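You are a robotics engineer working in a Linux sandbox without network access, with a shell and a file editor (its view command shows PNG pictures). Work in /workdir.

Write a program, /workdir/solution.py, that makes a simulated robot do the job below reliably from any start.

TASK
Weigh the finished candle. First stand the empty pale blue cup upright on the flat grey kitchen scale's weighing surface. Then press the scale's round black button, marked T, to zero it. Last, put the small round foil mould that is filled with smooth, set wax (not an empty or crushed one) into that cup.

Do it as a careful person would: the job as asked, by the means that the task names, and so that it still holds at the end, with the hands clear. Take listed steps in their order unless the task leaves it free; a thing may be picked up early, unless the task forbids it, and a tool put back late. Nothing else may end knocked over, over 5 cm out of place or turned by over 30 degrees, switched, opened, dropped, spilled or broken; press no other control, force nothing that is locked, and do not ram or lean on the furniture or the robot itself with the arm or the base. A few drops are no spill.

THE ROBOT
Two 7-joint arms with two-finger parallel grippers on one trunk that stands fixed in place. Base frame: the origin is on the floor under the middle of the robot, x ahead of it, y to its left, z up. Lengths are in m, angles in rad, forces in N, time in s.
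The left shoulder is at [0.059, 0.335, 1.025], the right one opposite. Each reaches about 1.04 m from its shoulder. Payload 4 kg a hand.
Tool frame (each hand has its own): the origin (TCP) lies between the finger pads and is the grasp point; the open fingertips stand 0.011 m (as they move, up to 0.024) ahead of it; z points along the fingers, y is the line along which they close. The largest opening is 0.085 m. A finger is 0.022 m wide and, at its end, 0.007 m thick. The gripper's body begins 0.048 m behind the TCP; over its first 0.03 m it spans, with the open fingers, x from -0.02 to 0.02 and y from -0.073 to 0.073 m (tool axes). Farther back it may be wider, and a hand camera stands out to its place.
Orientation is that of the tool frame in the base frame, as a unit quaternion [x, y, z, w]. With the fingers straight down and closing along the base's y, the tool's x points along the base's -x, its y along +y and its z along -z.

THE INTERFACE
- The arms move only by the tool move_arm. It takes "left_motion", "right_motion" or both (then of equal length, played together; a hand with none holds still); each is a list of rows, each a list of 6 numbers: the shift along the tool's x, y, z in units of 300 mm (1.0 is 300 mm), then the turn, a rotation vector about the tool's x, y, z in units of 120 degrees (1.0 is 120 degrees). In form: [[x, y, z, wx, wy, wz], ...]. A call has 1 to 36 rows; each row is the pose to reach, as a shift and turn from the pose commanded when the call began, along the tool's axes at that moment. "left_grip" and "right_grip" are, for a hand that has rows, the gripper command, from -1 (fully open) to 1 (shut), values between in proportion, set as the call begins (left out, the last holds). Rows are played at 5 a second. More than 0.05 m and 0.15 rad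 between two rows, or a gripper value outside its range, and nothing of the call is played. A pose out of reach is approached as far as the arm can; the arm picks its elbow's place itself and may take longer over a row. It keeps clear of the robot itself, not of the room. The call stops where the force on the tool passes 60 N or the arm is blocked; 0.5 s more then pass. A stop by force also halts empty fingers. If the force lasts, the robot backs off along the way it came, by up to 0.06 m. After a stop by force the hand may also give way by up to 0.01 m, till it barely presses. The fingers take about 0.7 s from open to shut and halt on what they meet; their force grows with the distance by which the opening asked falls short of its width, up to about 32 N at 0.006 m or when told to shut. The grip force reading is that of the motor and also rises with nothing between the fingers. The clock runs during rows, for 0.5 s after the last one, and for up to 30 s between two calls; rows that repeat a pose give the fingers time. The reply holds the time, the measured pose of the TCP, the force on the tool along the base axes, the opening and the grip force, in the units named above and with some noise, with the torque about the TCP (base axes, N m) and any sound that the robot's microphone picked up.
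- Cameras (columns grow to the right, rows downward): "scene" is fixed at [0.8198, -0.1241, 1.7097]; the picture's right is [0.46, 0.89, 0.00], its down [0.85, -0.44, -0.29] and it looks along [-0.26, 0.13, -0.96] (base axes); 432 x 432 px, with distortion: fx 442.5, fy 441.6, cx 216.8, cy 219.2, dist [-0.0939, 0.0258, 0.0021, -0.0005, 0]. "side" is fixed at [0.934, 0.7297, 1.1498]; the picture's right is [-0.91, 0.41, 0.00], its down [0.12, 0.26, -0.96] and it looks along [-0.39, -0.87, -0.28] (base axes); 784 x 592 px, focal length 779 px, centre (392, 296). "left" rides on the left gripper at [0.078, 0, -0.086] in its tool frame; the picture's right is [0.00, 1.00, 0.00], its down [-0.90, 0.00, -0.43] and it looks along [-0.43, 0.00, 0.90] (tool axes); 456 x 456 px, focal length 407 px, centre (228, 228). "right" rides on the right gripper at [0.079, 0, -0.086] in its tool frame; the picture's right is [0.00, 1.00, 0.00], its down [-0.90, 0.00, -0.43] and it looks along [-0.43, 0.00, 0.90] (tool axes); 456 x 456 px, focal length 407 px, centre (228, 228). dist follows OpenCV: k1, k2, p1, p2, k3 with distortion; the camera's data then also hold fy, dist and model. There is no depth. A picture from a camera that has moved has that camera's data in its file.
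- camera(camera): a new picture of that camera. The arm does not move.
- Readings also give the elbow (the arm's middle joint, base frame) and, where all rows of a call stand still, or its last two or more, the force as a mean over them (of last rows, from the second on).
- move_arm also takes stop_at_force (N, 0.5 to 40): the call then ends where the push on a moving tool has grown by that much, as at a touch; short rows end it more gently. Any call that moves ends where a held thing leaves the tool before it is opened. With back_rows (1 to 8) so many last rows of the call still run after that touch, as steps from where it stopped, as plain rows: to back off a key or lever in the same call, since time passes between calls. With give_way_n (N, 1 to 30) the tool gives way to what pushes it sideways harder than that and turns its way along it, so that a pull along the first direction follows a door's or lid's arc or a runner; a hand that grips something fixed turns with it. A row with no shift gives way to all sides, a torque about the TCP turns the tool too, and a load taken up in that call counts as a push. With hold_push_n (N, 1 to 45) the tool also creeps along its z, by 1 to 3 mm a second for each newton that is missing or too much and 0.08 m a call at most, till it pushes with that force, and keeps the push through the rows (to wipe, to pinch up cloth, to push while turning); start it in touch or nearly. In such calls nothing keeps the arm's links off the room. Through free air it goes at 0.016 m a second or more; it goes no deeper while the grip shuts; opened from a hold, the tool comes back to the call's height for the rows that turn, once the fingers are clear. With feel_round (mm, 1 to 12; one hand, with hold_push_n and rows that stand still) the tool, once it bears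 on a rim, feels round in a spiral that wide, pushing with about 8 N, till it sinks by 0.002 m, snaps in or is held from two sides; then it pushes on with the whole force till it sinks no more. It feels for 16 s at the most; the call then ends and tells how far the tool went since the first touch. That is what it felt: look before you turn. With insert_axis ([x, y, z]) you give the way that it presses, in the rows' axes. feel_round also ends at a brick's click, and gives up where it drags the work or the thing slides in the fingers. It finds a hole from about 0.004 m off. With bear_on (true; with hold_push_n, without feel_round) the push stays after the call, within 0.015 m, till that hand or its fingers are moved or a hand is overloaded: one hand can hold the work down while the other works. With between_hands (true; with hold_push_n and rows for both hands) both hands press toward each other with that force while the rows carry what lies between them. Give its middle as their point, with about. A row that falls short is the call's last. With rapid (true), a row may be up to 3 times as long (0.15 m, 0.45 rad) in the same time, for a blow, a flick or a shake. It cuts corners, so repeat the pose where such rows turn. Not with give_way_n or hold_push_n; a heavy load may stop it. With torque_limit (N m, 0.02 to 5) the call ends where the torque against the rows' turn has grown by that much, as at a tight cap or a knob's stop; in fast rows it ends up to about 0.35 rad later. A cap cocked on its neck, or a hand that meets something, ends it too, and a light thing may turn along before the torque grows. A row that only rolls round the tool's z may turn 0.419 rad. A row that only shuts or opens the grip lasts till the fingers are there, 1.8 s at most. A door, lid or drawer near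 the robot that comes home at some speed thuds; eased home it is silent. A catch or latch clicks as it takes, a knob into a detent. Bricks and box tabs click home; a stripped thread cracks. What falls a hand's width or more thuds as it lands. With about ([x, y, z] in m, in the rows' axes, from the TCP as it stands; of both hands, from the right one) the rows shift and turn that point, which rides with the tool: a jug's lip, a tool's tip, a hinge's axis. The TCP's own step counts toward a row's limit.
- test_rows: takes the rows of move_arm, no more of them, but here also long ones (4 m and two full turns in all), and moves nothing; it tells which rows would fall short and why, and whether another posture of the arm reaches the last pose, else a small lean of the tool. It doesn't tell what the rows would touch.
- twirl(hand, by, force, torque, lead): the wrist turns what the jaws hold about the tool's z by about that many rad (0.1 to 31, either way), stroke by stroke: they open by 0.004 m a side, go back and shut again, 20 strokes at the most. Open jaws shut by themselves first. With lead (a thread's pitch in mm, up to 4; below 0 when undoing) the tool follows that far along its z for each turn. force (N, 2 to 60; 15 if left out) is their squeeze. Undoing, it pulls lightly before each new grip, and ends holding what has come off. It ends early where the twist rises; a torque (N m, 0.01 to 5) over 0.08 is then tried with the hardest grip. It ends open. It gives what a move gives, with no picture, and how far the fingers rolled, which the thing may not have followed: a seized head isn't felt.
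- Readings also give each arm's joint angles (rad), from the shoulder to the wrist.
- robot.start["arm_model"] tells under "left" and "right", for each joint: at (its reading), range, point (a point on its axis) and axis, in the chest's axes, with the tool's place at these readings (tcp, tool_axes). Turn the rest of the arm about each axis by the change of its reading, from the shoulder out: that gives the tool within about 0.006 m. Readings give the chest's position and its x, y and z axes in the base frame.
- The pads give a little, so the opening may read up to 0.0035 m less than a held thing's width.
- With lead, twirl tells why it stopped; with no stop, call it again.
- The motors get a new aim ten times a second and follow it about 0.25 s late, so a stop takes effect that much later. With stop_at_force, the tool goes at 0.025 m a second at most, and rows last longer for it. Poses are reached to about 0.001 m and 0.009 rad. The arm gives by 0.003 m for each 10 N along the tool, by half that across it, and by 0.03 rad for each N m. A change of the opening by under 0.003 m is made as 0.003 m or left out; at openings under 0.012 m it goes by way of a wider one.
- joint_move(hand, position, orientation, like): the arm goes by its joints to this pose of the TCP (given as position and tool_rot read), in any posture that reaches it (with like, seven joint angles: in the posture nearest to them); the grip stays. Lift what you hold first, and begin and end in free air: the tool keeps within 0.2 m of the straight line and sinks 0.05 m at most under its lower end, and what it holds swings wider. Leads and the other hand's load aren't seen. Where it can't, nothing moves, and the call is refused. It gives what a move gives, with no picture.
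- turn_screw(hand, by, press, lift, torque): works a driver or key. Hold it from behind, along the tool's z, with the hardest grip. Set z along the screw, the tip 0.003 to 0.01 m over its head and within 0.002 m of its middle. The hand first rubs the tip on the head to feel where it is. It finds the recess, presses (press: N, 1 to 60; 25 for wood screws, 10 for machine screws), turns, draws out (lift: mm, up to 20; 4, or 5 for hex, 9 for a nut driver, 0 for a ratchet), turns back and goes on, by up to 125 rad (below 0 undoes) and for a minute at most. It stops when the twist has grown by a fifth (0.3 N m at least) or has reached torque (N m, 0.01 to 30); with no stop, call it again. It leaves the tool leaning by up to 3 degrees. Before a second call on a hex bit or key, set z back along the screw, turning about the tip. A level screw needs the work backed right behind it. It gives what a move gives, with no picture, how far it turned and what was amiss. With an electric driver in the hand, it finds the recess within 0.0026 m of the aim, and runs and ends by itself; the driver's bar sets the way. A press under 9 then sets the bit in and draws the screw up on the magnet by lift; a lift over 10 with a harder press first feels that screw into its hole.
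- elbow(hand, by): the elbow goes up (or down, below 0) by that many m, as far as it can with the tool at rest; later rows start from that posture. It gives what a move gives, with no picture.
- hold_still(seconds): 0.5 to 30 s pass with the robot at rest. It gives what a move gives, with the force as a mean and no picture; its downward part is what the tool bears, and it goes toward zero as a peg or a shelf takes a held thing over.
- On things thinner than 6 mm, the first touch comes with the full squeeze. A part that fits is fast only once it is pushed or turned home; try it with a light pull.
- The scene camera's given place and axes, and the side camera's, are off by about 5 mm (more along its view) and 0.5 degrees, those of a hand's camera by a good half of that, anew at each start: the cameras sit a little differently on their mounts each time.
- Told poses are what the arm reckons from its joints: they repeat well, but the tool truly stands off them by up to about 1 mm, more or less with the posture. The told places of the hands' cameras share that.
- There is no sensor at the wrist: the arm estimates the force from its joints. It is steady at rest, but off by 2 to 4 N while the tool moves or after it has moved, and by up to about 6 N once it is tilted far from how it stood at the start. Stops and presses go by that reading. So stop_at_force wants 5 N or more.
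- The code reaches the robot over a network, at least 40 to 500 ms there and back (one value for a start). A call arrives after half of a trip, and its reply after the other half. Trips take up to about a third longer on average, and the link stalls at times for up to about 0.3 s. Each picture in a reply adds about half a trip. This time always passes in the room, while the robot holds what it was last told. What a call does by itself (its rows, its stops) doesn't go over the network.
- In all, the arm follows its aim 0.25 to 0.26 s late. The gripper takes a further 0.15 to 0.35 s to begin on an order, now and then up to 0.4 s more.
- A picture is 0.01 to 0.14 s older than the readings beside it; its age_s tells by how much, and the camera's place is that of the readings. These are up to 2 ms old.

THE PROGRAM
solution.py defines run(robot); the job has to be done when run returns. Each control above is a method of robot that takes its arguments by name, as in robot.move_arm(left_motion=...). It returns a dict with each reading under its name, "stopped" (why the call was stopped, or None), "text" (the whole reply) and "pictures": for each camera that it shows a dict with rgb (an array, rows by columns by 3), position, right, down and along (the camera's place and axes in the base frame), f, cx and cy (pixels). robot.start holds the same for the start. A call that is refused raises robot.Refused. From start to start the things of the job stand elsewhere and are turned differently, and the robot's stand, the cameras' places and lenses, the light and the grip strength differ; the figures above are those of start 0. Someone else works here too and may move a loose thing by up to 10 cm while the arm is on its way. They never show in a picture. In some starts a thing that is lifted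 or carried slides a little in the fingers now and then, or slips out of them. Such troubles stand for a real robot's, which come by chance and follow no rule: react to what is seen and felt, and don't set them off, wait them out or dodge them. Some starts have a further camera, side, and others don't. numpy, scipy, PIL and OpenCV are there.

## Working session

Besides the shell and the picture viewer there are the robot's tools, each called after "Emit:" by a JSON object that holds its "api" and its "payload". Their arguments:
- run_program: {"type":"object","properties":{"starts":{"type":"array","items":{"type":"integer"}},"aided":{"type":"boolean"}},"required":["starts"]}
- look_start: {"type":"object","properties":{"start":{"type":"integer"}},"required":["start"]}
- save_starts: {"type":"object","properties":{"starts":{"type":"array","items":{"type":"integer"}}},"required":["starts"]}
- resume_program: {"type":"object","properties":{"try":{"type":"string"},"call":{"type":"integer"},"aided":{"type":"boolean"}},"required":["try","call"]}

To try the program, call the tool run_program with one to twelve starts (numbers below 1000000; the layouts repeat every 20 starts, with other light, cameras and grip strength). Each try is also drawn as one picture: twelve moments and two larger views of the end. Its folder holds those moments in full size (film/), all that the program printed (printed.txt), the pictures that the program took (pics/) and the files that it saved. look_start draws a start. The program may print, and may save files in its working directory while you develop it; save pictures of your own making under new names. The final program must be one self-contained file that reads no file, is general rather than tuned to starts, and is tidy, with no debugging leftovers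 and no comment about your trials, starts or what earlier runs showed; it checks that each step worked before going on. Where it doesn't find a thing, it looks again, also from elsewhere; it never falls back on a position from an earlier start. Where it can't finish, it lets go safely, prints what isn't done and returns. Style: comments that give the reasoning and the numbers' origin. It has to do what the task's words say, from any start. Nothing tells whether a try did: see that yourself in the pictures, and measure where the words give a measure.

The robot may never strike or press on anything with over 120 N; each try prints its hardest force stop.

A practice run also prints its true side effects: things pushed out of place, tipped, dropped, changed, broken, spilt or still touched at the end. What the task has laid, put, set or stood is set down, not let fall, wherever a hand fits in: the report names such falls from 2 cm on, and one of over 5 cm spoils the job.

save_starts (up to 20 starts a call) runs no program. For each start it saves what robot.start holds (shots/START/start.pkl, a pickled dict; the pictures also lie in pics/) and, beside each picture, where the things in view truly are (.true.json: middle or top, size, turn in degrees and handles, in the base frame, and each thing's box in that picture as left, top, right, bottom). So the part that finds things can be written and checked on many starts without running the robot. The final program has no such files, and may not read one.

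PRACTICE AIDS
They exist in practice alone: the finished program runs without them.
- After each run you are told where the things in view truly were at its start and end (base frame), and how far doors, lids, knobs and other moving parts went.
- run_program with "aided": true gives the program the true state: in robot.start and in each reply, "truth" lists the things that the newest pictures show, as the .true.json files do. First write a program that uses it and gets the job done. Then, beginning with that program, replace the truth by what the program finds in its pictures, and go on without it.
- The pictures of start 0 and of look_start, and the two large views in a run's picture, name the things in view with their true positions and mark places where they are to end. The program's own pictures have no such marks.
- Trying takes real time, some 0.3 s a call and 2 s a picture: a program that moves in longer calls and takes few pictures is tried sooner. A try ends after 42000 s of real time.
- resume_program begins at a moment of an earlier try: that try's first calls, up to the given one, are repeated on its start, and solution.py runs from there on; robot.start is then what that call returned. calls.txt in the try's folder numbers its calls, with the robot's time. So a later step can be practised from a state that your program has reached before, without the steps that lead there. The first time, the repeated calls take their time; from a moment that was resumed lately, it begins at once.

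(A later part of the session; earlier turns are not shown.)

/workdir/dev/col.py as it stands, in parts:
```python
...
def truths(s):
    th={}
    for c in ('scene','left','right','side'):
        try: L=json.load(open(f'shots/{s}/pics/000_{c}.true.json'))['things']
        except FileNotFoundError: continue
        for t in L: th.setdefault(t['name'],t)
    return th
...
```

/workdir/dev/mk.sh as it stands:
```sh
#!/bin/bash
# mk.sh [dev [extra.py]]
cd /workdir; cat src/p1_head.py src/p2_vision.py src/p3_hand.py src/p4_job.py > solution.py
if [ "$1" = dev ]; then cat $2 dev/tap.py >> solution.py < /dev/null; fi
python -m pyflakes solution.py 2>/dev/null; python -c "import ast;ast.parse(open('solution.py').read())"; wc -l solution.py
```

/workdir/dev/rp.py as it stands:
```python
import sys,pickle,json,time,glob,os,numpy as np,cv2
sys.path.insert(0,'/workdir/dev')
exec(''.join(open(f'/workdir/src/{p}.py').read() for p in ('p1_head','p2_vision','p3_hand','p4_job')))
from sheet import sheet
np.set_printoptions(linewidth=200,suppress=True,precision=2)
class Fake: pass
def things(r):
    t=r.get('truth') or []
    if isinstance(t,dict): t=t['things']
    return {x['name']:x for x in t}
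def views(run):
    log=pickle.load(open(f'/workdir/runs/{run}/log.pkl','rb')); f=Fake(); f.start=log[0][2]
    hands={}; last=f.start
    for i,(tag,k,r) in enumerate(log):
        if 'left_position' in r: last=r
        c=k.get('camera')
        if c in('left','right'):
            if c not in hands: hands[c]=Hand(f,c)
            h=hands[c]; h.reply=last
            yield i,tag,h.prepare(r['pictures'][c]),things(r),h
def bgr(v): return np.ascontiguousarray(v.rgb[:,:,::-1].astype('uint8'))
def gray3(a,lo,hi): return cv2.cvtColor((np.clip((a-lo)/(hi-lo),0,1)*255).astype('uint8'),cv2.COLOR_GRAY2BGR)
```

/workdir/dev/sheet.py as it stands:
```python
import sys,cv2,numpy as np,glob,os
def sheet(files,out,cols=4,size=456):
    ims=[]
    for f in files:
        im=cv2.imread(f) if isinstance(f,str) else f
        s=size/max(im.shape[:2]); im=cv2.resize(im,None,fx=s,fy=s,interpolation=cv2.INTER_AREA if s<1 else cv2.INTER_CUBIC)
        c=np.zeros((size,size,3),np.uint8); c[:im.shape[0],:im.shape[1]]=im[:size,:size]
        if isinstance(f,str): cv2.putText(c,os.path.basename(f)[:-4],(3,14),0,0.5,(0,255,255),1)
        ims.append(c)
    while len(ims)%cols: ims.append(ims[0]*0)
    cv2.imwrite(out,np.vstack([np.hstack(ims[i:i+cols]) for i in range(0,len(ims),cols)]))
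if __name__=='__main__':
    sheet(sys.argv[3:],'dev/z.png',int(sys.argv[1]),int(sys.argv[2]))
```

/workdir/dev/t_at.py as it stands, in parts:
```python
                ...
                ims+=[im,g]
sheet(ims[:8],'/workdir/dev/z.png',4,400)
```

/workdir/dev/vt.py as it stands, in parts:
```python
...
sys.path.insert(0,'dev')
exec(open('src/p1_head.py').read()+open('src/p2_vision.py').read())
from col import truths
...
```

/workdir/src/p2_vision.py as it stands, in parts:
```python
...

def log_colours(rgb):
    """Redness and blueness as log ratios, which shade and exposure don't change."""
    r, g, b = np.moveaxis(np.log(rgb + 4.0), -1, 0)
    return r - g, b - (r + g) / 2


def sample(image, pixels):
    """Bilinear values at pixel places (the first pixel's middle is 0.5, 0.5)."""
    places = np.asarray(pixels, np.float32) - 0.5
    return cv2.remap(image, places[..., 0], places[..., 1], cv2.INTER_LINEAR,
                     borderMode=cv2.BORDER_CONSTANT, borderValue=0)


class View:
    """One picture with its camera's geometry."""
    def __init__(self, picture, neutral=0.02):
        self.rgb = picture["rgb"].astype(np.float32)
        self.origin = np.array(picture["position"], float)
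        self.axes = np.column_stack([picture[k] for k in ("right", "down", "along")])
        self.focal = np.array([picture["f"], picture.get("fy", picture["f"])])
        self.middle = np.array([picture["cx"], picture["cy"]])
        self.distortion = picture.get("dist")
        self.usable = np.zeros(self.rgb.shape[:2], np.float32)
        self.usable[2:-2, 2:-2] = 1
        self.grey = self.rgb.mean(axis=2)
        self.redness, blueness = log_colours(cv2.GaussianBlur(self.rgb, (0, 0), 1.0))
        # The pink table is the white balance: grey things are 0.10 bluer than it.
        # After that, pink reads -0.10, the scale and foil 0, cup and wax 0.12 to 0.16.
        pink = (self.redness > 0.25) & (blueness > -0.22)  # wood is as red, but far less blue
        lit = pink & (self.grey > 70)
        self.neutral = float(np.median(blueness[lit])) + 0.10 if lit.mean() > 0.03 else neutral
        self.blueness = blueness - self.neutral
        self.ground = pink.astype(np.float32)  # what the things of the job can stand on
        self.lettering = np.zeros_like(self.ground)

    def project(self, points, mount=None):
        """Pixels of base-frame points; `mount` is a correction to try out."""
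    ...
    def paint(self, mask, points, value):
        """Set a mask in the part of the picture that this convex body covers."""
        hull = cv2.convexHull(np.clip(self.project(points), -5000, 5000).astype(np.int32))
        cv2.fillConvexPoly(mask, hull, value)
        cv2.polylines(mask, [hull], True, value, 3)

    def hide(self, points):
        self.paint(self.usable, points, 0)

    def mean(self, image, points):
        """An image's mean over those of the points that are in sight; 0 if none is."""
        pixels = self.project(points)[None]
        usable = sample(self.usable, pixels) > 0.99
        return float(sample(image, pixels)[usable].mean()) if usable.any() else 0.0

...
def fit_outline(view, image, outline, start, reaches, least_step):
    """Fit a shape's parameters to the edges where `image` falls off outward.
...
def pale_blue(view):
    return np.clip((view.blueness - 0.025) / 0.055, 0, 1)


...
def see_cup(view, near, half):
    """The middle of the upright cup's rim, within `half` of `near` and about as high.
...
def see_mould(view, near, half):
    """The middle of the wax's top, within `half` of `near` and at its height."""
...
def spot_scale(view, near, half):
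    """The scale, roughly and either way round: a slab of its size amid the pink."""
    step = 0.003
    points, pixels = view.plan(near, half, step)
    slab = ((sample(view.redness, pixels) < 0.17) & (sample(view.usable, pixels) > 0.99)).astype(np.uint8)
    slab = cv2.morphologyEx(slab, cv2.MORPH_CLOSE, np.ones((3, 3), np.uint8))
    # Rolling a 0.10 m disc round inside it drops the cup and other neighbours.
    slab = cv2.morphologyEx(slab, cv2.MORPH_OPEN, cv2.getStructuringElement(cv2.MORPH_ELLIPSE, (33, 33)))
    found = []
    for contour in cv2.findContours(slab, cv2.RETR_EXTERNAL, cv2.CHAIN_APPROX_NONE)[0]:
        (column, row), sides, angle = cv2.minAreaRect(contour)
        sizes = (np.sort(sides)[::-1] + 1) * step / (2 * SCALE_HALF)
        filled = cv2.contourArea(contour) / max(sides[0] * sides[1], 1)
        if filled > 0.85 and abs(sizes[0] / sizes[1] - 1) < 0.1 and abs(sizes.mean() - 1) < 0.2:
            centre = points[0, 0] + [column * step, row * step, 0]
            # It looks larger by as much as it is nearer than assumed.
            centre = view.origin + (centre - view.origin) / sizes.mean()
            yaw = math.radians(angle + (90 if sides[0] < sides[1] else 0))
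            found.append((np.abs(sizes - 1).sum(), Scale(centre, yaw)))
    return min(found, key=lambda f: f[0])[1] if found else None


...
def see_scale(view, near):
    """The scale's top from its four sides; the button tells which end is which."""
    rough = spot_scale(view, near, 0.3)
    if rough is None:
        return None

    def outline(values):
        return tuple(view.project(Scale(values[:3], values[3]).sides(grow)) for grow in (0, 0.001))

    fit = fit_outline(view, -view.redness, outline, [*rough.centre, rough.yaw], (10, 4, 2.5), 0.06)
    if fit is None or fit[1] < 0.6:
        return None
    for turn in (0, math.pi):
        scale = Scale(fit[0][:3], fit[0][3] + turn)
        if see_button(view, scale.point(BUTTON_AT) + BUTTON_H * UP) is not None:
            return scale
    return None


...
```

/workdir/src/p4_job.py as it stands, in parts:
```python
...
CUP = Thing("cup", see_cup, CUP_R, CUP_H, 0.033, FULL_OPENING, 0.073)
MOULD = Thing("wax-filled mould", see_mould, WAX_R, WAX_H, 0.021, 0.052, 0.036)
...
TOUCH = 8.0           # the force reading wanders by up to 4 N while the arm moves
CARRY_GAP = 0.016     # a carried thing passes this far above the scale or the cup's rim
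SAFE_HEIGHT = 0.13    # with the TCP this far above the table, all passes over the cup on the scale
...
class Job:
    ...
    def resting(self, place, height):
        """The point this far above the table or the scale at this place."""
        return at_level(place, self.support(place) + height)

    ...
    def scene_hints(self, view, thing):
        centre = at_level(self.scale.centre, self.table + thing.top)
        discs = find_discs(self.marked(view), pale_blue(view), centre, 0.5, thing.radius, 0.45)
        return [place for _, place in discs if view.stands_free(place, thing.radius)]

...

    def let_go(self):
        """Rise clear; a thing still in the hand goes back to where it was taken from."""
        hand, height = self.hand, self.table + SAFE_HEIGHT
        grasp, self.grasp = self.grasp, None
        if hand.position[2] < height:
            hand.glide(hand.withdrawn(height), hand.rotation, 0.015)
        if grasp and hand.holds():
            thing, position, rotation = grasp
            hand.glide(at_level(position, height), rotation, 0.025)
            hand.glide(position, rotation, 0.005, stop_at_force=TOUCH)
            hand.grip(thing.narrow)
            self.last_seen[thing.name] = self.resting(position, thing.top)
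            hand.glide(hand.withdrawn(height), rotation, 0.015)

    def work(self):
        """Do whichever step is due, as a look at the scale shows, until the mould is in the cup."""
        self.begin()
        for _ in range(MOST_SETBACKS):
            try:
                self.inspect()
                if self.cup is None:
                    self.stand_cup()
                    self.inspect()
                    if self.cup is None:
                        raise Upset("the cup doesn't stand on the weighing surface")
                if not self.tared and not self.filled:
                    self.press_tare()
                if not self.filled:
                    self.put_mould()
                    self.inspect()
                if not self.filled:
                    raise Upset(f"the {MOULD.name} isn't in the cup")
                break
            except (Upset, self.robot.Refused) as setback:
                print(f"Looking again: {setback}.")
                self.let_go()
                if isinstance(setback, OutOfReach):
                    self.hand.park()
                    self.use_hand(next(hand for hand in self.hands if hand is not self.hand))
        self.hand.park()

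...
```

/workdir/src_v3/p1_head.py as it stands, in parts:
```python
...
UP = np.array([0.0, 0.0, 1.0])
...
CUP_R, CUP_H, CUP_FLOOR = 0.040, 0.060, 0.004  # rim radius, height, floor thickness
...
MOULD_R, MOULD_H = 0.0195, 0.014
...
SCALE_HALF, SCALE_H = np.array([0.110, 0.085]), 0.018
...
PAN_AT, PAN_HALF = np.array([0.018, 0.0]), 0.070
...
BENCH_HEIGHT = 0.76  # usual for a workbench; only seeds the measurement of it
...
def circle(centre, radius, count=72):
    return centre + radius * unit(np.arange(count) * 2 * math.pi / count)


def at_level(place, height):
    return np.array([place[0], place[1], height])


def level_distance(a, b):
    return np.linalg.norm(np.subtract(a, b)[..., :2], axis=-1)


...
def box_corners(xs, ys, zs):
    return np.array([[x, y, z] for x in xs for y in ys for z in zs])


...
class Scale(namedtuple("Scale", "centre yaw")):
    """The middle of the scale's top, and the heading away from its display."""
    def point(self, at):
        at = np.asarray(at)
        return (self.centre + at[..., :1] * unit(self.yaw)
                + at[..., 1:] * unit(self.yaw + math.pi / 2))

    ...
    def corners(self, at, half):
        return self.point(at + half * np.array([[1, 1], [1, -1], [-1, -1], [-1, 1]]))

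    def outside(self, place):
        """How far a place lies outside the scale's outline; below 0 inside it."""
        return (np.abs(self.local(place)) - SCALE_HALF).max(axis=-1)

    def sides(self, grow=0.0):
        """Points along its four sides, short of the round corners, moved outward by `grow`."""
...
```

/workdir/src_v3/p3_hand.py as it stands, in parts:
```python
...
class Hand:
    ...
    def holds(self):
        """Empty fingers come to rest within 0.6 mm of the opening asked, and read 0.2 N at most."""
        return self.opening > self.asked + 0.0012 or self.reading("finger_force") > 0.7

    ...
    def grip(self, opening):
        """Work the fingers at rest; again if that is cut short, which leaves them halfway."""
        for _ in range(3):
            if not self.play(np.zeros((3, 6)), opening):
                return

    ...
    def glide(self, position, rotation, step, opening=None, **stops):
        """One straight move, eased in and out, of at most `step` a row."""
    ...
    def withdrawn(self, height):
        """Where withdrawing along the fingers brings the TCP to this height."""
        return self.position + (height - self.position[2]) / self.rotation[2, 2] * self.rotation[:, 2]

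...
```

```bash
cd /workdir && cat > dev/t_cast.py <<'EOF'
exec(open('/workdir/dev/rp.py').read())
from col import truths
rows=[]
for s in sorted(map(int,os.listdir('shots'))):
    d=pickle.load(open(f'shots/{s}/start.pkl','rb')); th=truths(s)
    pan=np.array(th['kitchen scale pan']['top']); sc=Scale(pan-[0.018,0,0],0.)
    for c in ('scene','left','right'):
        v=View(d['pictures'][c])
        r,b=log_colours(cv2.GaussianBlur(v.rgb,(0,0),1.0))
        P=box_corners(np.linspace(-0.19,0.1,30),np.linspace(-0.4,0.39,60),[-0.018])+sc.centre
        P=P[sc.outside(P)>0.015]
        S=box_corners(np.linspace(-0.06,0.07,15),np.linspace(-0.07,0.07,15),[0])+sc.centre
        out=[]
        for Q in (P,S):
            px=v.project(Q)[None]; ok=(sample(v.usable,px)>0.99)&(sample(v.grey,px)>60)&(sample(v.grey,px)<235)
            rr,bb=sample(r,px)[ok],sample(b,px)[ok]
            out+= [np.median(rr),np.median(bb),np.median(sample(v.grey,px)[ok])] if ok.sum()>80 else [np.nan]*3
        rows.append((s,c,*out))
pickle.dump(rows,open('dev/cast.pkl','wb'))
for c in ('scene','left','right'):
    A=np.array([r[2:] for r in rows if r[1]==c],float)
    for j,n in enumerate(['pink red','pink blue','pink grey','scale red','scale blue','scale grey']):
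        print(c,n,np.isfinite(A[:,j]).sum(),np.nanpercentile(A[:,j],[0,2,10,50,90,98,100]))
    print(c,'diff red',np.nanpercentile(A[:,0]-A[:,3],[0,2,10,50,90,98,100]),'diff blue',np.nanpercentile(A[:,1]-A[:,4],[0,2,10,50,90,98,100]))
import matplotlib; matplotlib.use('Agg'); import matplotlib.pyplot as plt
A=np.array([r[2:] for r in rows],float)
plt.scatter(A[:,0],A[:,1],s=6,c='r'); plt.scatter(A[:,3],A[:,4],s=6,c='k'); plt.grid(); plt.savefig('dev/z.png')
EOF
python dev/t_cast.py
```

```text
scene pink red 140 [0.22 0.27 0.3  0.34 0.38 0.39 0.43]
scene pink blue 140 [-0.2  -0.14 -0.12 -0.08 -0.02  0.01  0.06]
scene pink grey 140 [122.07 133.36 143.76 158.11 174.39 191.33 207.83]
scene scale red 140 [-0.18 -0.13 -0.09 -0.05 -0.02  0.01  0.07]
scene scale blue 140 [-0.12 -0.05 -0.01  0.02  0.08  0.12  0.16]
scene scale grey 140 [ 97.86 106.07 114.99 127.36 141.98 153.05 190.51]
scene diff red [0.31 0.37 0.38 0.39 0.41 0.41 0.42] diff blue [-0.11 -0.11 -0.1  -0.1  -0.09 -0.09 -0.08]
left pink red 139 [0.2  0.29 0.33 0.36 0.4  0.42 0.43]
left pink blue 139 [-0.16 -0.14 -0.12 -0.08 -0.04  0.02  0.04]
left pink grey 139 [124.76 126.97 136.89 158.42 183.43 198.76 231.07]
left scale red 10 [-0.07 -0.07 -0.07 -0.04 -0.01  0.02  0.03]
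left scale blue 10 [-0.04 -0.04 -0.03  0.03  0.07  0.08  0.09]
left scale grey 10 [ 86.85  87.89  92.01 123.98 139.52 146.64 148.42]
left diff red [0.23 0.26 0.37 0.41 0.42 0.42 0.42] diff blue [-0.11 -0.11 -0.1  -0.1  -0.08 -0.03 -0.02]
right pink red 140 [0.27 0.29 0.32 0.36 0.4  0.43 0.54]
right pink blue 140 [-0.27 -0.16 -0.14 -0.09 -0.03 -0.01  0.04]
right pink grey 140 [116.57 124.05 135.95 158.23 180.99 192.61 217.31]
right scale red 140 [-0.14 -0.11 -0.08 -0.05 -0.01  0.02  0.12]
right scale blue 140 [-0.15 -0.05 -0.03  0.02  0.07  0.1   0.15]
right scale grey 140 [103.62 111.08 122.69 140.06 158.3  171.28 193.76]
right diff red [0.37 0.38 0.4  0.41 0.42 0.42 0.42] diff blue [-0.12 -0.12 -0.11 -0.11 -0.1  -0.1  -0.09]Traceback (most recent call last):
  File "/workdir/dev/t_cast.py", line 25, in <module>
    import matplotlib; matplotlib.use('Agg'); import matplotlib.pyplot as plt
    ^^^^^^^^^^^^^^^^^
ModuleNotFoundError: No module named 'matplotlib'
```

```bash
cd /workdir && cat > dev/t_cast2.py <<'EOF'
exec(open('/workdir/dev/rp.py').read())
rows=pickle.load(open('dev/cast.pkl','rb'))
A=np.array([r[2:] for r in rows],float)
m=1.5*A[:,0]+A[:,1]; ms=1.5*A[:,3]+A[:,4]
print('magenta pink',np.nanpercentile(m,[0,1,10,50,90,99,100]),'scale',np.nanpercentile(ms,[0,1,10,50,90,99,100]))
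ext=set()
for key in (A[:,0],-A[:,0],A[:,1],-A[:,1],-A[:,2]):
    for i in np.argsort(np.nan_to_num(key,nan=9))[:3]: ext.add(i)
ims=[]
for i in sorted(ext):
    s,c=rows[i][:2]; print(s,c,A[i])
    im=cv2.resize(cv2.imread(f'shots/{s}/pics/000_{c}.png'),(400,400)); cv2.putText(im,f'{s} {c}',(3,14),0,0.6,(0,255,255),2); ims.append(im)
sheet(ims[:12],'/workdir/dev/z.png',4,400)
EOF
python dev/t_cast2.py
```

```text
magenta pink [0.31 0.39 0.42 0.46 0.48 0.51 0.54] scale [-0.12 -0.1  -0.07 -0.05 -0.02 -0.01  0.03]
8 scene [  0.43  -0.2  183.41   0.07  -0.12 138.16]
28 scene [  0.24   0.04 157.02  -0.14   0.14 133.66]
51 right [  0.54  -0.27 124.05   0.12  -0.15 109.03]
1007 left [  0.26   0.04 156.39    nan    nan    nan]
1012 right [  0.29  -0.01 217.31  -0.08   0.08 193.76]
1035 right [  0.45  -0.19 166.18   0.04  -0.08 148.19]
1040 scene [  0.22   0.06 162.01  -0.18   0.16 129.3 ]
1045 right [  0.27   0.04 170.11  -0.14   0.15 147.83]
1048 left [  0.29  -0.05 216.87    nan    nan    nan]
1062 left [  0.43  -0.16 178.59    nan    nan    nan]
1079 left [  0.2    0.02 231.07  -0.03   0.04  86.85]
```

View /workdir/dev/z.png

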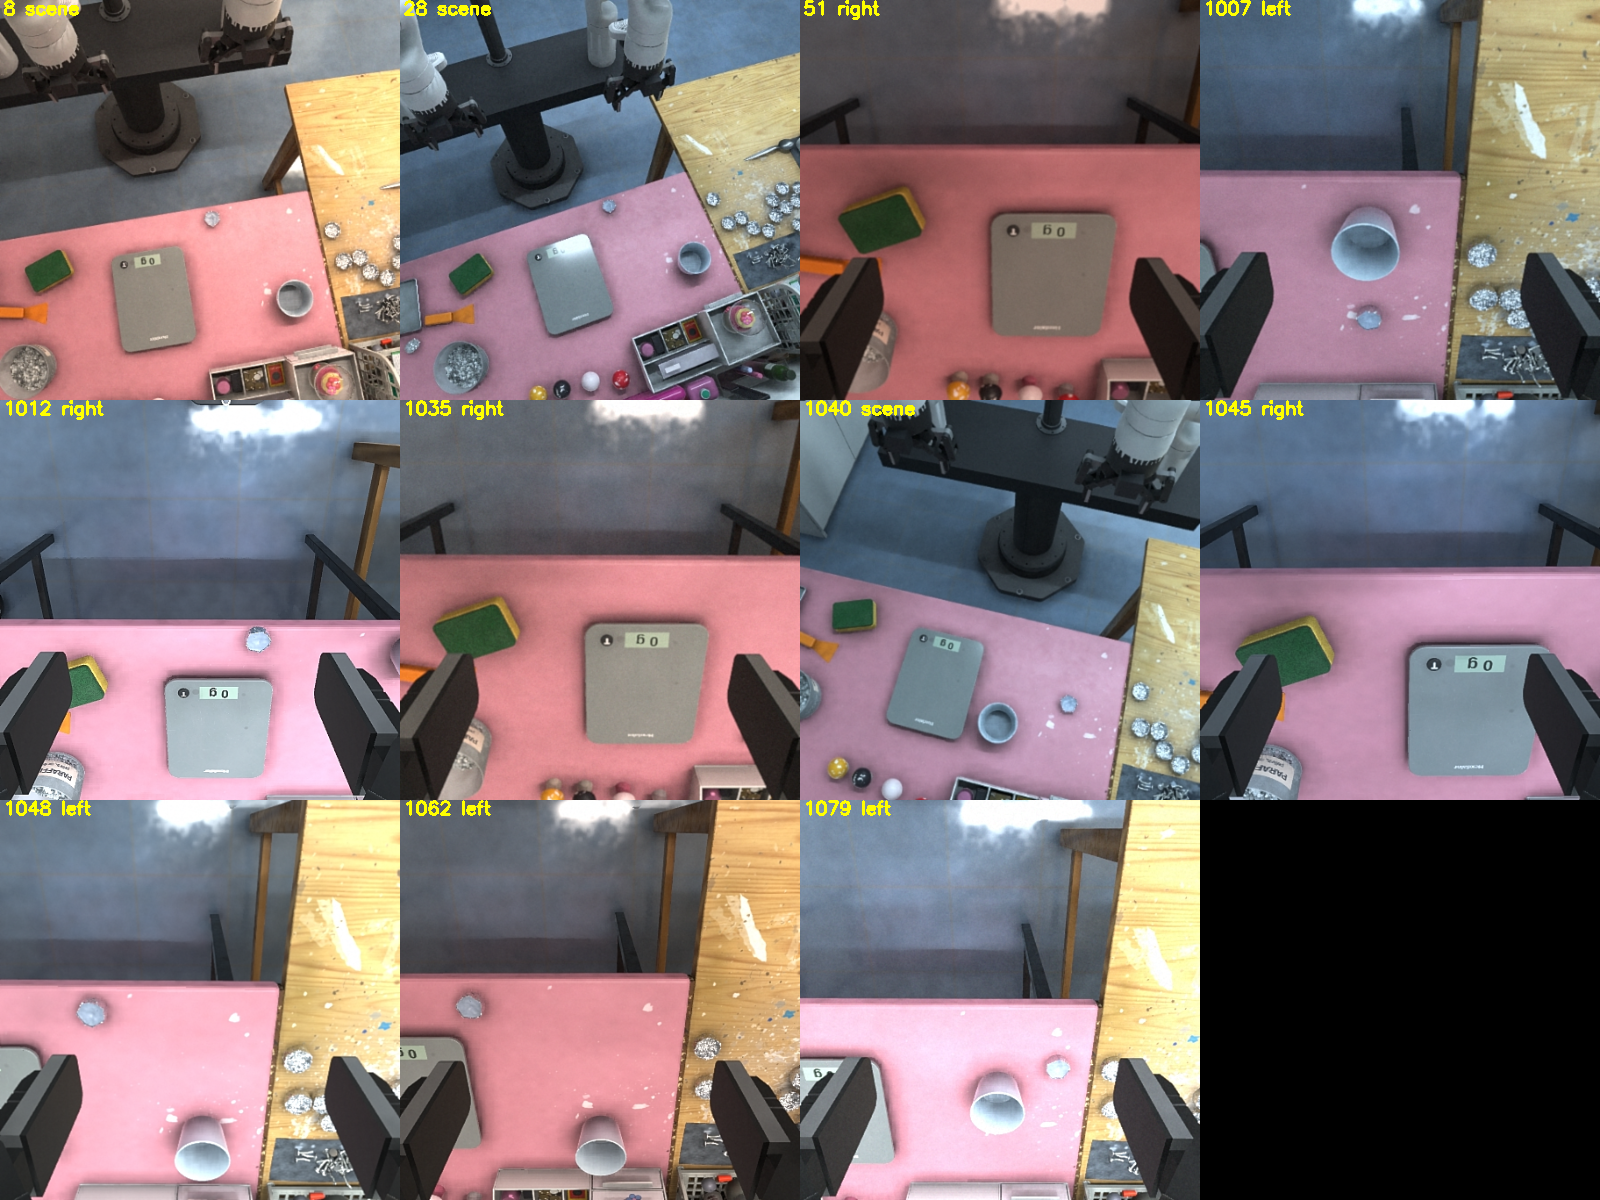

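```bash
cd /workdir && cat > dev/t_all.py <<'EOF'
# offline check of all detectors on saved shots and logged runs
exec(open('/workdir/dev/rp.py').read())
from col import truths
from multiprocessing import Pool
def shot(s):
    d=pickle.load(open(f'shots/{s}/start.pkl','rb')); th=truths(s)
    v=View(d['pictures']['scene']); pan=np.array(th['kitchen scale pan']['top'])
    j=Job.__new__(Job); j.table=BENCH_HEIGHT; j.cup=None
    sc=spot_scale(v,np.array([0.65,0,0.778]),0.7)
    out=[]
    if sc is None or level_distance(sc.centre,pan-[0.018,0,0])>0.04: out.append('scale')
    j.scale=sc or Scale(np.array([0.65,0,0.778]),0.)
    for t,n in((CUP,'weighing cup'),(MOULD,'wax-filled foil mould')):
        h=j.scene_hints(v,t); k=[i for i,p in enumerate(h) if level_distance(p,th[n]['centre'])<0.04]
        if k!=[0] or len(h)>1: out.append((t.name[:3],k,len(h)))
    return s,out
def runf(run):
    res=[]; sc=None
    for i,tag,v,th,h in views(run):
        c,m,pan=th.get('weighing cup'),th.get('wax-filled foil mould'),th.get('kitchen scale pan')
        if pan: sc=Scale(np.array(pan['top'])-[0.018,0,0],0.)
        if 'views_of_scale' in tag and pan:
            s=see_scale(v,sc.centre+[0.01,0.01,0])
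            res.append(('scale',run,i,None if s is None else np.r_[(s.centre-sc.centre)*1000,math.degrees(math.sin(s.yaw))]))
        if tag.endswith('stand_cup/look'):
            v.hide(circle(sc.point(PAN_AT) + (CARRY_GAP + CUP_H) * UP, CUP_R + 0.003))
            res.append(('at',run,i,np.array([v.mean(v.ground, sc.sides(0.01)),v.mean(v.ground, sc.sides(-0.01))])))
        if 'pick' in tag and sc:
            v.paint(v.ground,sc.corners(0,SCALE_HALF),1)
            if 'stand_cup' in tag and c and c['tilt']<3 and np.abs(v.project(c['centre'])-228).max()<150:
                t=np.array(c['centre'])+[0,0,0.03]; p=see_cup(v,t+[0.005,-0.005,0],0.06)
                res.append(('cup',run,i,None if p is None else np.r_[(p-t)*1000,v.mean(v.ground,circle(p,1.6*CUP_R))]))
            if 'put_mould' in tag and m and m['tilt']<3 and np.abs(v.project(m['centre'])-228).max()<180:
                t=np.array(m['centre'])+[0,0,0.0055]; p=see_mould(v,t+[0.005,-0.005,0],0.06)
                res.append(('mould',run,i,None if p is None else np.r_[(p-t)*1000,v.mean(v.ground,circle(p,1.6*MOULD_R))]))
    return res
if __name__=='__main__':
    with Pool(os.cpu_count()) as P:
        print([x for x in P.map(shot,sorted(map(int,os.listdir('shots')))) if x[1]])
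        runs=[os.path.basename(os.path.dirname(p)) for a in sys.argv[1:] for p in glob.glob(f'runs/{a}/log.pkl')]
        R=sum(P.map(runf,sorted(runs)),[])
    for k in('scale','at','cup','mould'):
        A=np.array([r[3] for r in R if r[0]==k and r[3] is not None])
        print(k,len(A),'none',[r[1:3] for r in R if r[0]==k and r[3] is None]); print('  mean',A.mean(0),'sd',A.std(0),'min',A.min(0),'max',A.max(0))
EOF
nproc; ls runs/*/log.pkl | cut -d/ -f2 | cut -d_ -f1 | uniq -c; time python dev/t_all.py '01[0-2]_*' '021_*' '025_*'
```

```text
2
      1 002
      1 003
      1 004
      2 005
      3 008
      7 009
      2 010
     11 012
      1 013
      1 014
      1 015
      1 016
      1 017
      1 019
      3 020
     12 021
      2 023
      3 024
     12 025
[(0, [('wax', [0], 3)]), (2, [('cup', [0], 2), ('wax', [0], 3)]), (9, [('cup', [0], 3), ('wax', [0], 3)]), (12, [('wax', [0], 3)]), (13, [('cup', [0], 2)]), (14, [('cup', [0], 3), ('wax', [0], 2)]), (15, [('wax', [0], 3)]), (16, [('wax', [0], 4)]), (17, [('wax', [0], 3)]), (18, [('cup', [0], 2), ('wax', [0], 3)]), (20, [('cup', [0], 2), ('wax', [0], 3)]), (21, [('wax', [0], 2)]), (24, [('cup', [0], 2)]), (27, [('cup', [0], 2), ('wax', [0], 2)]), (28, [('cup', [], 0), ('wax', [], 2)]), (29, [('cup', [0], 3), ('wax', [0], 2)]), (30, [('cup', [0], 3), ('wax', [0], 2)]), (33, [('wax', [], 0)]), (35, [('cup', [0], 3), ('wax', [0], 3)]), (36, [('cup', [0], 3), ('wax', [0], 3)]), (37, [('cup', [0], 2), ('wax', [0], 2)]), (38, [('wax', [0], 2)]), (40, [('wax', [0], 3)]), (41, [('wax', [0], 3)]), (42, [('cup', [0], 2), ('wax', [0], 2)]), (44, [('wax', [0], 3)]), (46, [('cup', [0], 3)]), (47, [('cup', [0], 2), ('wax', [0], 3)]), (48, [('cup', [0], 3), ('wax', [0], 2)]), (50, [('cup', [0], 3), ('wax', [0], 2)]), (51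, [('cup', [0], 3), ('wax', [0], 3)]), (52, [('wax', [0], 2)]), (53, [('cup', [0], 3), ('wax', [0], 2)]), (55, [('cup', [0], 3), ('wax', [0], 4)]), (56, [('wax', [0], 2)]), (58, [('cup', [0], 3), ('wax', [0], 4)]), (1001, [('cup', [0], 2), ('wax', [0], 2)]), (1002, [('cup', [0], 3), ('wax', [0], 3)]), (1003, [('cup', [0], 2), ('wax', [0], 3)]), (1004, [('cup', [0], 2), ('wax', [], 0)]), (1008, [('cup', [0], 3), ('wax', [0], 4)]), (1010, [('cup', [0], 2)]), (1011, [('cup', [0], 3), ('wax', [0], 3)]), (1013, [('cup', [0], 3), ('wax', [0], 2)]), (1017, [('cup', [0], 2), ('wax', [0], 3)]), (1018, [('wax', [0], 2)]), (1022, [('cup', [0], 3), ('wax', [0], 2)]), (1023, [('wax', [0], 4)]), (1026, [('cup', [0], 3)]), (1027, [('cup', [0], 2)]), (1028, [('cup', [0], 3), ('wax', [0], 3)]), (1029, [('wax', [0], 3)]), (1031, [('cup', [0], 3), ('wax', [0], 2)]), (1032, [('cup', [], 0), ('wax', [], 0)]), (1034, [('cup', [0], 2), ('wax', [0], 3)]), (1038, [('cup', [0], 3), ('wax', [0], 2)]), (1040, [('cup', [], 0), ('wax', [], 0)]), (1041, [('cup', [0], 2), ('wax', [0], 3)]), (1042, [('cup', [0], 3), ('wax', [0], 3)]), (1043, [('cup', [0], 3), ('wax', [0], 2)]), (1046, [('cup', [0], 2)]), (1048, [('cup', [0], 2), ('wax', [0], 3)]), (1051, [('wax', [0], 3)]), (1053, [('cup', [0], 3), ('wax', [0], 2)]), (1054, [('cup', [0], 2), ('wax', [0], 3)]), (1055, [('cup', [0], 3), ('wax', [0], 3)]), (1056, [('wax', [0], 3)]), (1061, [('cup', [0], 3)]), (1062, [('cup', [0], 3), ('wax', [0], 3)]), (1063, [('cup', [0], 2), ('wax', [0], 3)]), (1064, [('cup', [0], 2), ('wax', [0], 3)]), (1066, [('cup', [0], 2), ('wax', [0], 3)]), (1067, [('cup', [0], 2), ('wax', [0], 3)]), (1068, [('cup', [0], 3), ('wax', [0], 3)]), (1069, [('wax', [0], 3)]), (1070, [('wax', [0], 3)]), (1072, [('cup', [0], 2), ('wax', [0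], 3)]), (1075, [('wax', [0], 3)]), (1077, [('cup', [0], 2), ('wax', [0], 3)]), (1078, [('cup', [0], 2), ('wax', [0], 5)]), (1079, [('cup', [0], 2)])]
scale 168 none []
  mean [ 0.84 -0.86 -1.52  0.02] sd [0.99 0.9  0.52 0.1 ] min [-0.71 -2.95 -2.48 -0.26] max [ 3.81  1.39 -0.14  0.25]
at 37 none []
  mean [0.99 0.  ] sd [0.04 0.  ] min [0.74 0.  ] max [1. 0.]
cup 166 none []
  mean [ 0.73 -0.28  0.02  0.9 ] sd [0.52 0.63 0.72 0.14] min [-0.27 -2.61 -1.59  0.52] max [3.32 1.85 1.85 1.  ]
mould 158 none []
  mean [ 0.52 -0.32  0.    0.95] sd [0.86 0.76 0.   0.1 ] min [-1.04 -2.47  0.    0.6 ] max [4.69 1.76 0.   1.  ]
real	0m17.222s
user	0m27.998s
sys	0m3.829s
```

```bash
cd /workdir && python - <<'EOF'
p='src/p2_vision.py'; s=open(p).read()
old=s[s.index('def log_colours'):s.index('def sample')]
new='''def log_colours(rgb):
    """Pinkness and blueness as log ratios, which shade and exposure don't change.

    A warm or cool cast trades red for blue, and so leaves pinkness alone too.
    """
    r, g, b = np.moveaxis(np.log(rgb + 4.0), -1, 0)
    return r + b - 2 * g, b - (r + g) / 2


'''
s=s.replace(old,new)
old=s[s.index("        self.redness, blueness = log_colours"):s.index("        self.neutral = float(np.median")]
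new='''        self.pinkness, blueness = log_colours(cv2.GaussianBlur(self.rgb, (0, 0), 1.0))
        pink = self.pinkness > 0.22  # the table reads 0.45, grey, blue and wooden things 0 or less
        # The table is the white balance: grey things are 0.10 bluer than it.
        # After that, pink reads -0.10, the scale and foil 0, cup and wax 0.12 to 0.16.
        lit = pink & (self.grey > 70) & (self.rgb.max(axis=2) < 250)
'''
s=s.replace(old,new)
s=s.replace("slab = ((sample(view.redness, pixels) < 0.17) &","slab = ((sample(view.ground, pixels) < 0.5) &")
s=s.replace("fit_outline(view, -view.redness, outline, [*rough.centre, rough.yaw], (10, 4, 2.5), 0.06)","fit_outline(view, -view.pinkness, outline, [*rough.centre, rough.yaw], (10, 4, 2.5), 0.08)")
open(p,'w').write(s)
EOF
grep -n redness src/*.py; sed -i "s/if k!=\[0\] or len(h)>1:/if k!=[0]:/" dev/t_all.py; python dev/t_all.py '01[0-2]_*' '021_*' '025_*'
```

```text
[(1004, [('wax', [], 0)]), (1032, [('wax', [], 0)])]
scale 168 none []
  mean [ 0.85 -0.86 -1.38  0.02] sd [0.99 0.9  0.52 0.1 ] min [-0.69 -2.93 -2.4  -0.27] max [ 3.8   1.37 -0.04  0.25]
at 37 none []
  mean [1. 0.] sd [0. 0.] min [1. 0.] max [1. 0.]
cup 166 none []
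  mean [ 0.73 -0.28  0.02  0.91] sd [0.52 0.63 0.72 0.13] min [-0.27 -2.61 -1.59  0.52] max [3.32 1.85 1.85 1.  ]
mould 158 none []
  mean [ 0.52 -0.32  0.    0.96] sd [0.86 0.76 0.   0.09] min [-1.04 -2.47  0.    0.6 ] max [4.69 1.76 0.   1.  ]
```

```bash
cd /workdir && cat > dev/t_m.py <<'EOF'
exec(open('/workdir/dev/rp.py').read())
ims=[]
for s,c in ((1004,'scene'),(1032,'scene'),(51,'right'),(1079,'left')):
    v=View(pickle.load(open(f'shots/{s}/start.pkl','rb'))['pictures'][c]); print(v.neutral)
    ims+=[cv2.resize(x,(400,400)) for x in (bgr(v),gray3(v.ground,0,1),gray3(pale_blue(v),0,1))]
sheet(ims,'/workdir/dev/z.png',3,400)
EOF
python dev/t_m.py
```

```text
0.08143768310546876
-0.004136466979980463
-0.16433110237121581
0.05570874214172364
```

View /workdir/dev/z.png

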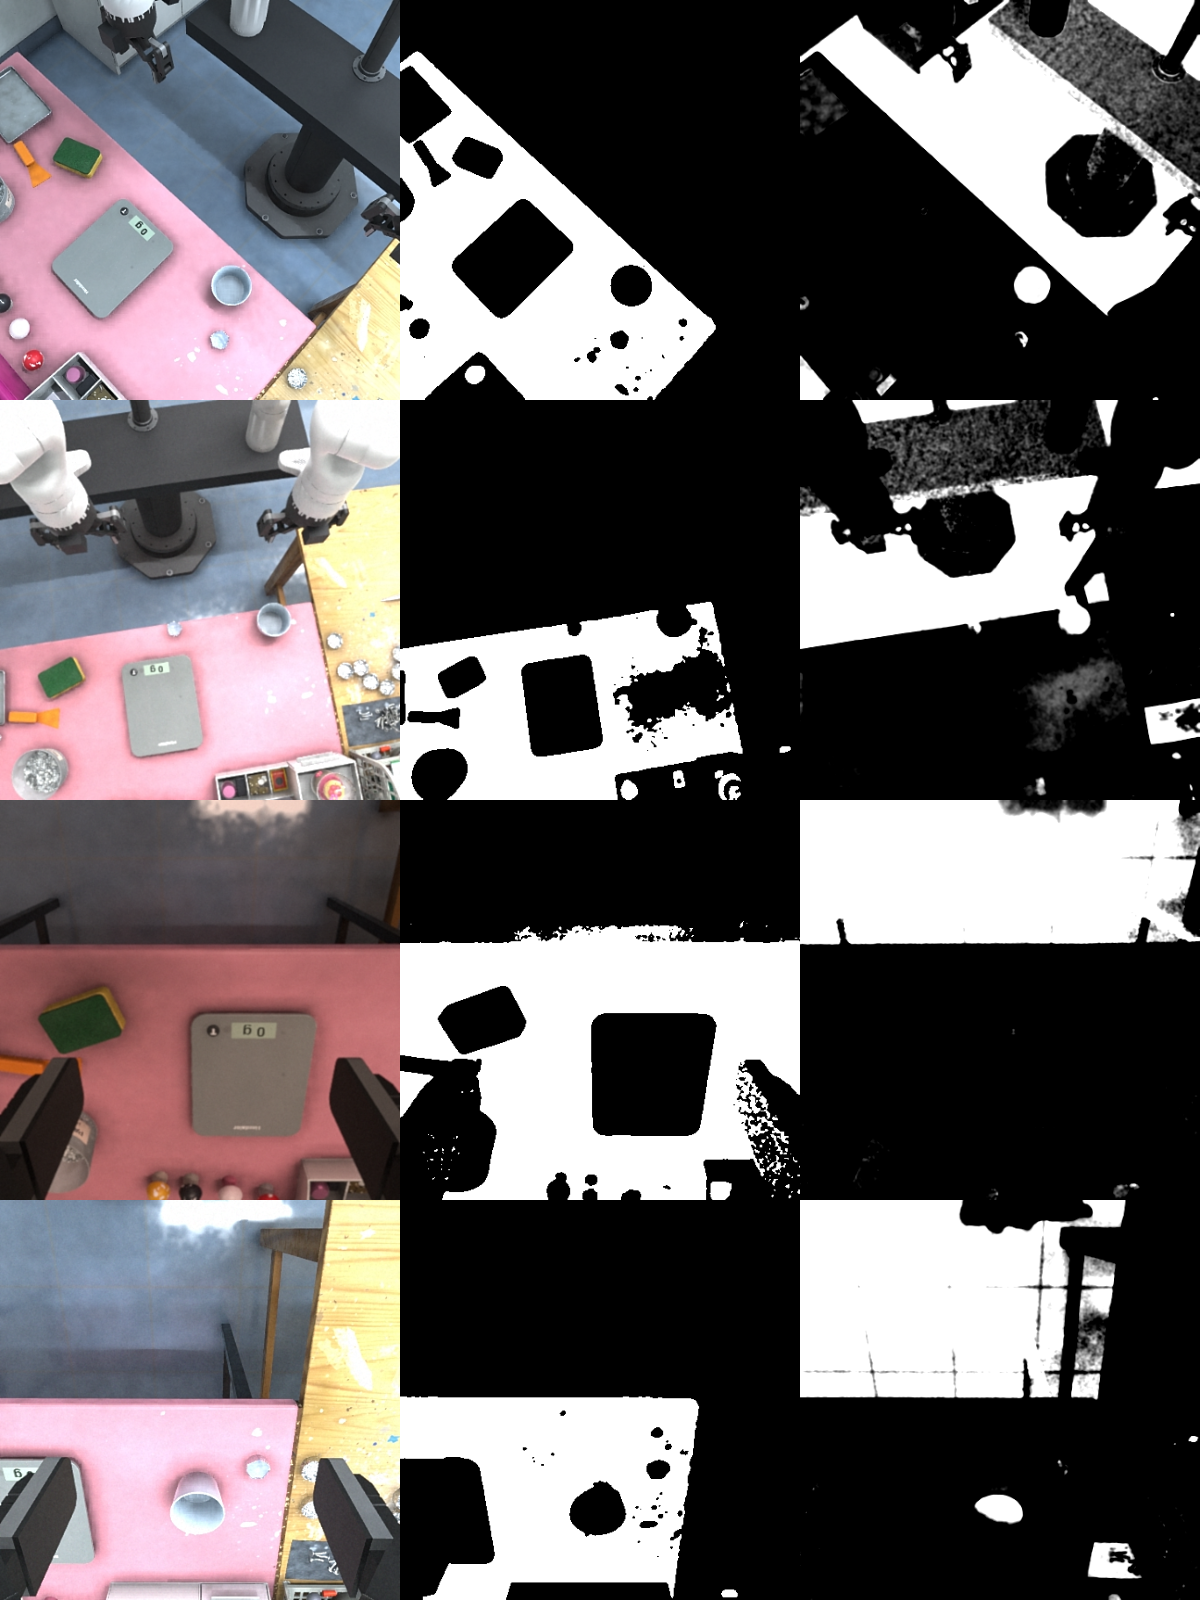

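```bash
cd /workdir && python - <<'EOF'
p='src/p4_job.py'; s=open(p).read()
old=s[s.index('    def let_go(self):'):s.index('    def work(self):')]
new='''    def rise(self):
        hand, height = self.hand, self.table + SAFE_HEIGHT
        if hand.position[2] < height:
            hand.glide(hand.withdrawn(height), hand.rotation, 0.015)

    def let_go(self):
        """Rise clear; a thing still in the hand first goes back to where it was taken from."""
        hand = self.hand
        grasp, self.grasp = self.grasp, None
        if grasp and hand.holds():
            thing, position, rotation = grasp
            if thing is not CUP:  # the cup keeps low; the mould may have the cup in its way
                self.rise()
            hand.glide(at_level(position, hand.position[2]), rotation, 0.025)
            if hand.holds():
                hand.glide(position, rotation, 0.005, stop_at_force=TOUCH)
                hand.grip(thing.narrow)
            self.last_seen[thing.name] = self.resting(hand.position, thing.top)
        self.rise()

'''
s=s.replace(old,new)
open(p,'w').write(s)
EOF
dev/mk.sh dev
```

```text
1125 solution.py
```

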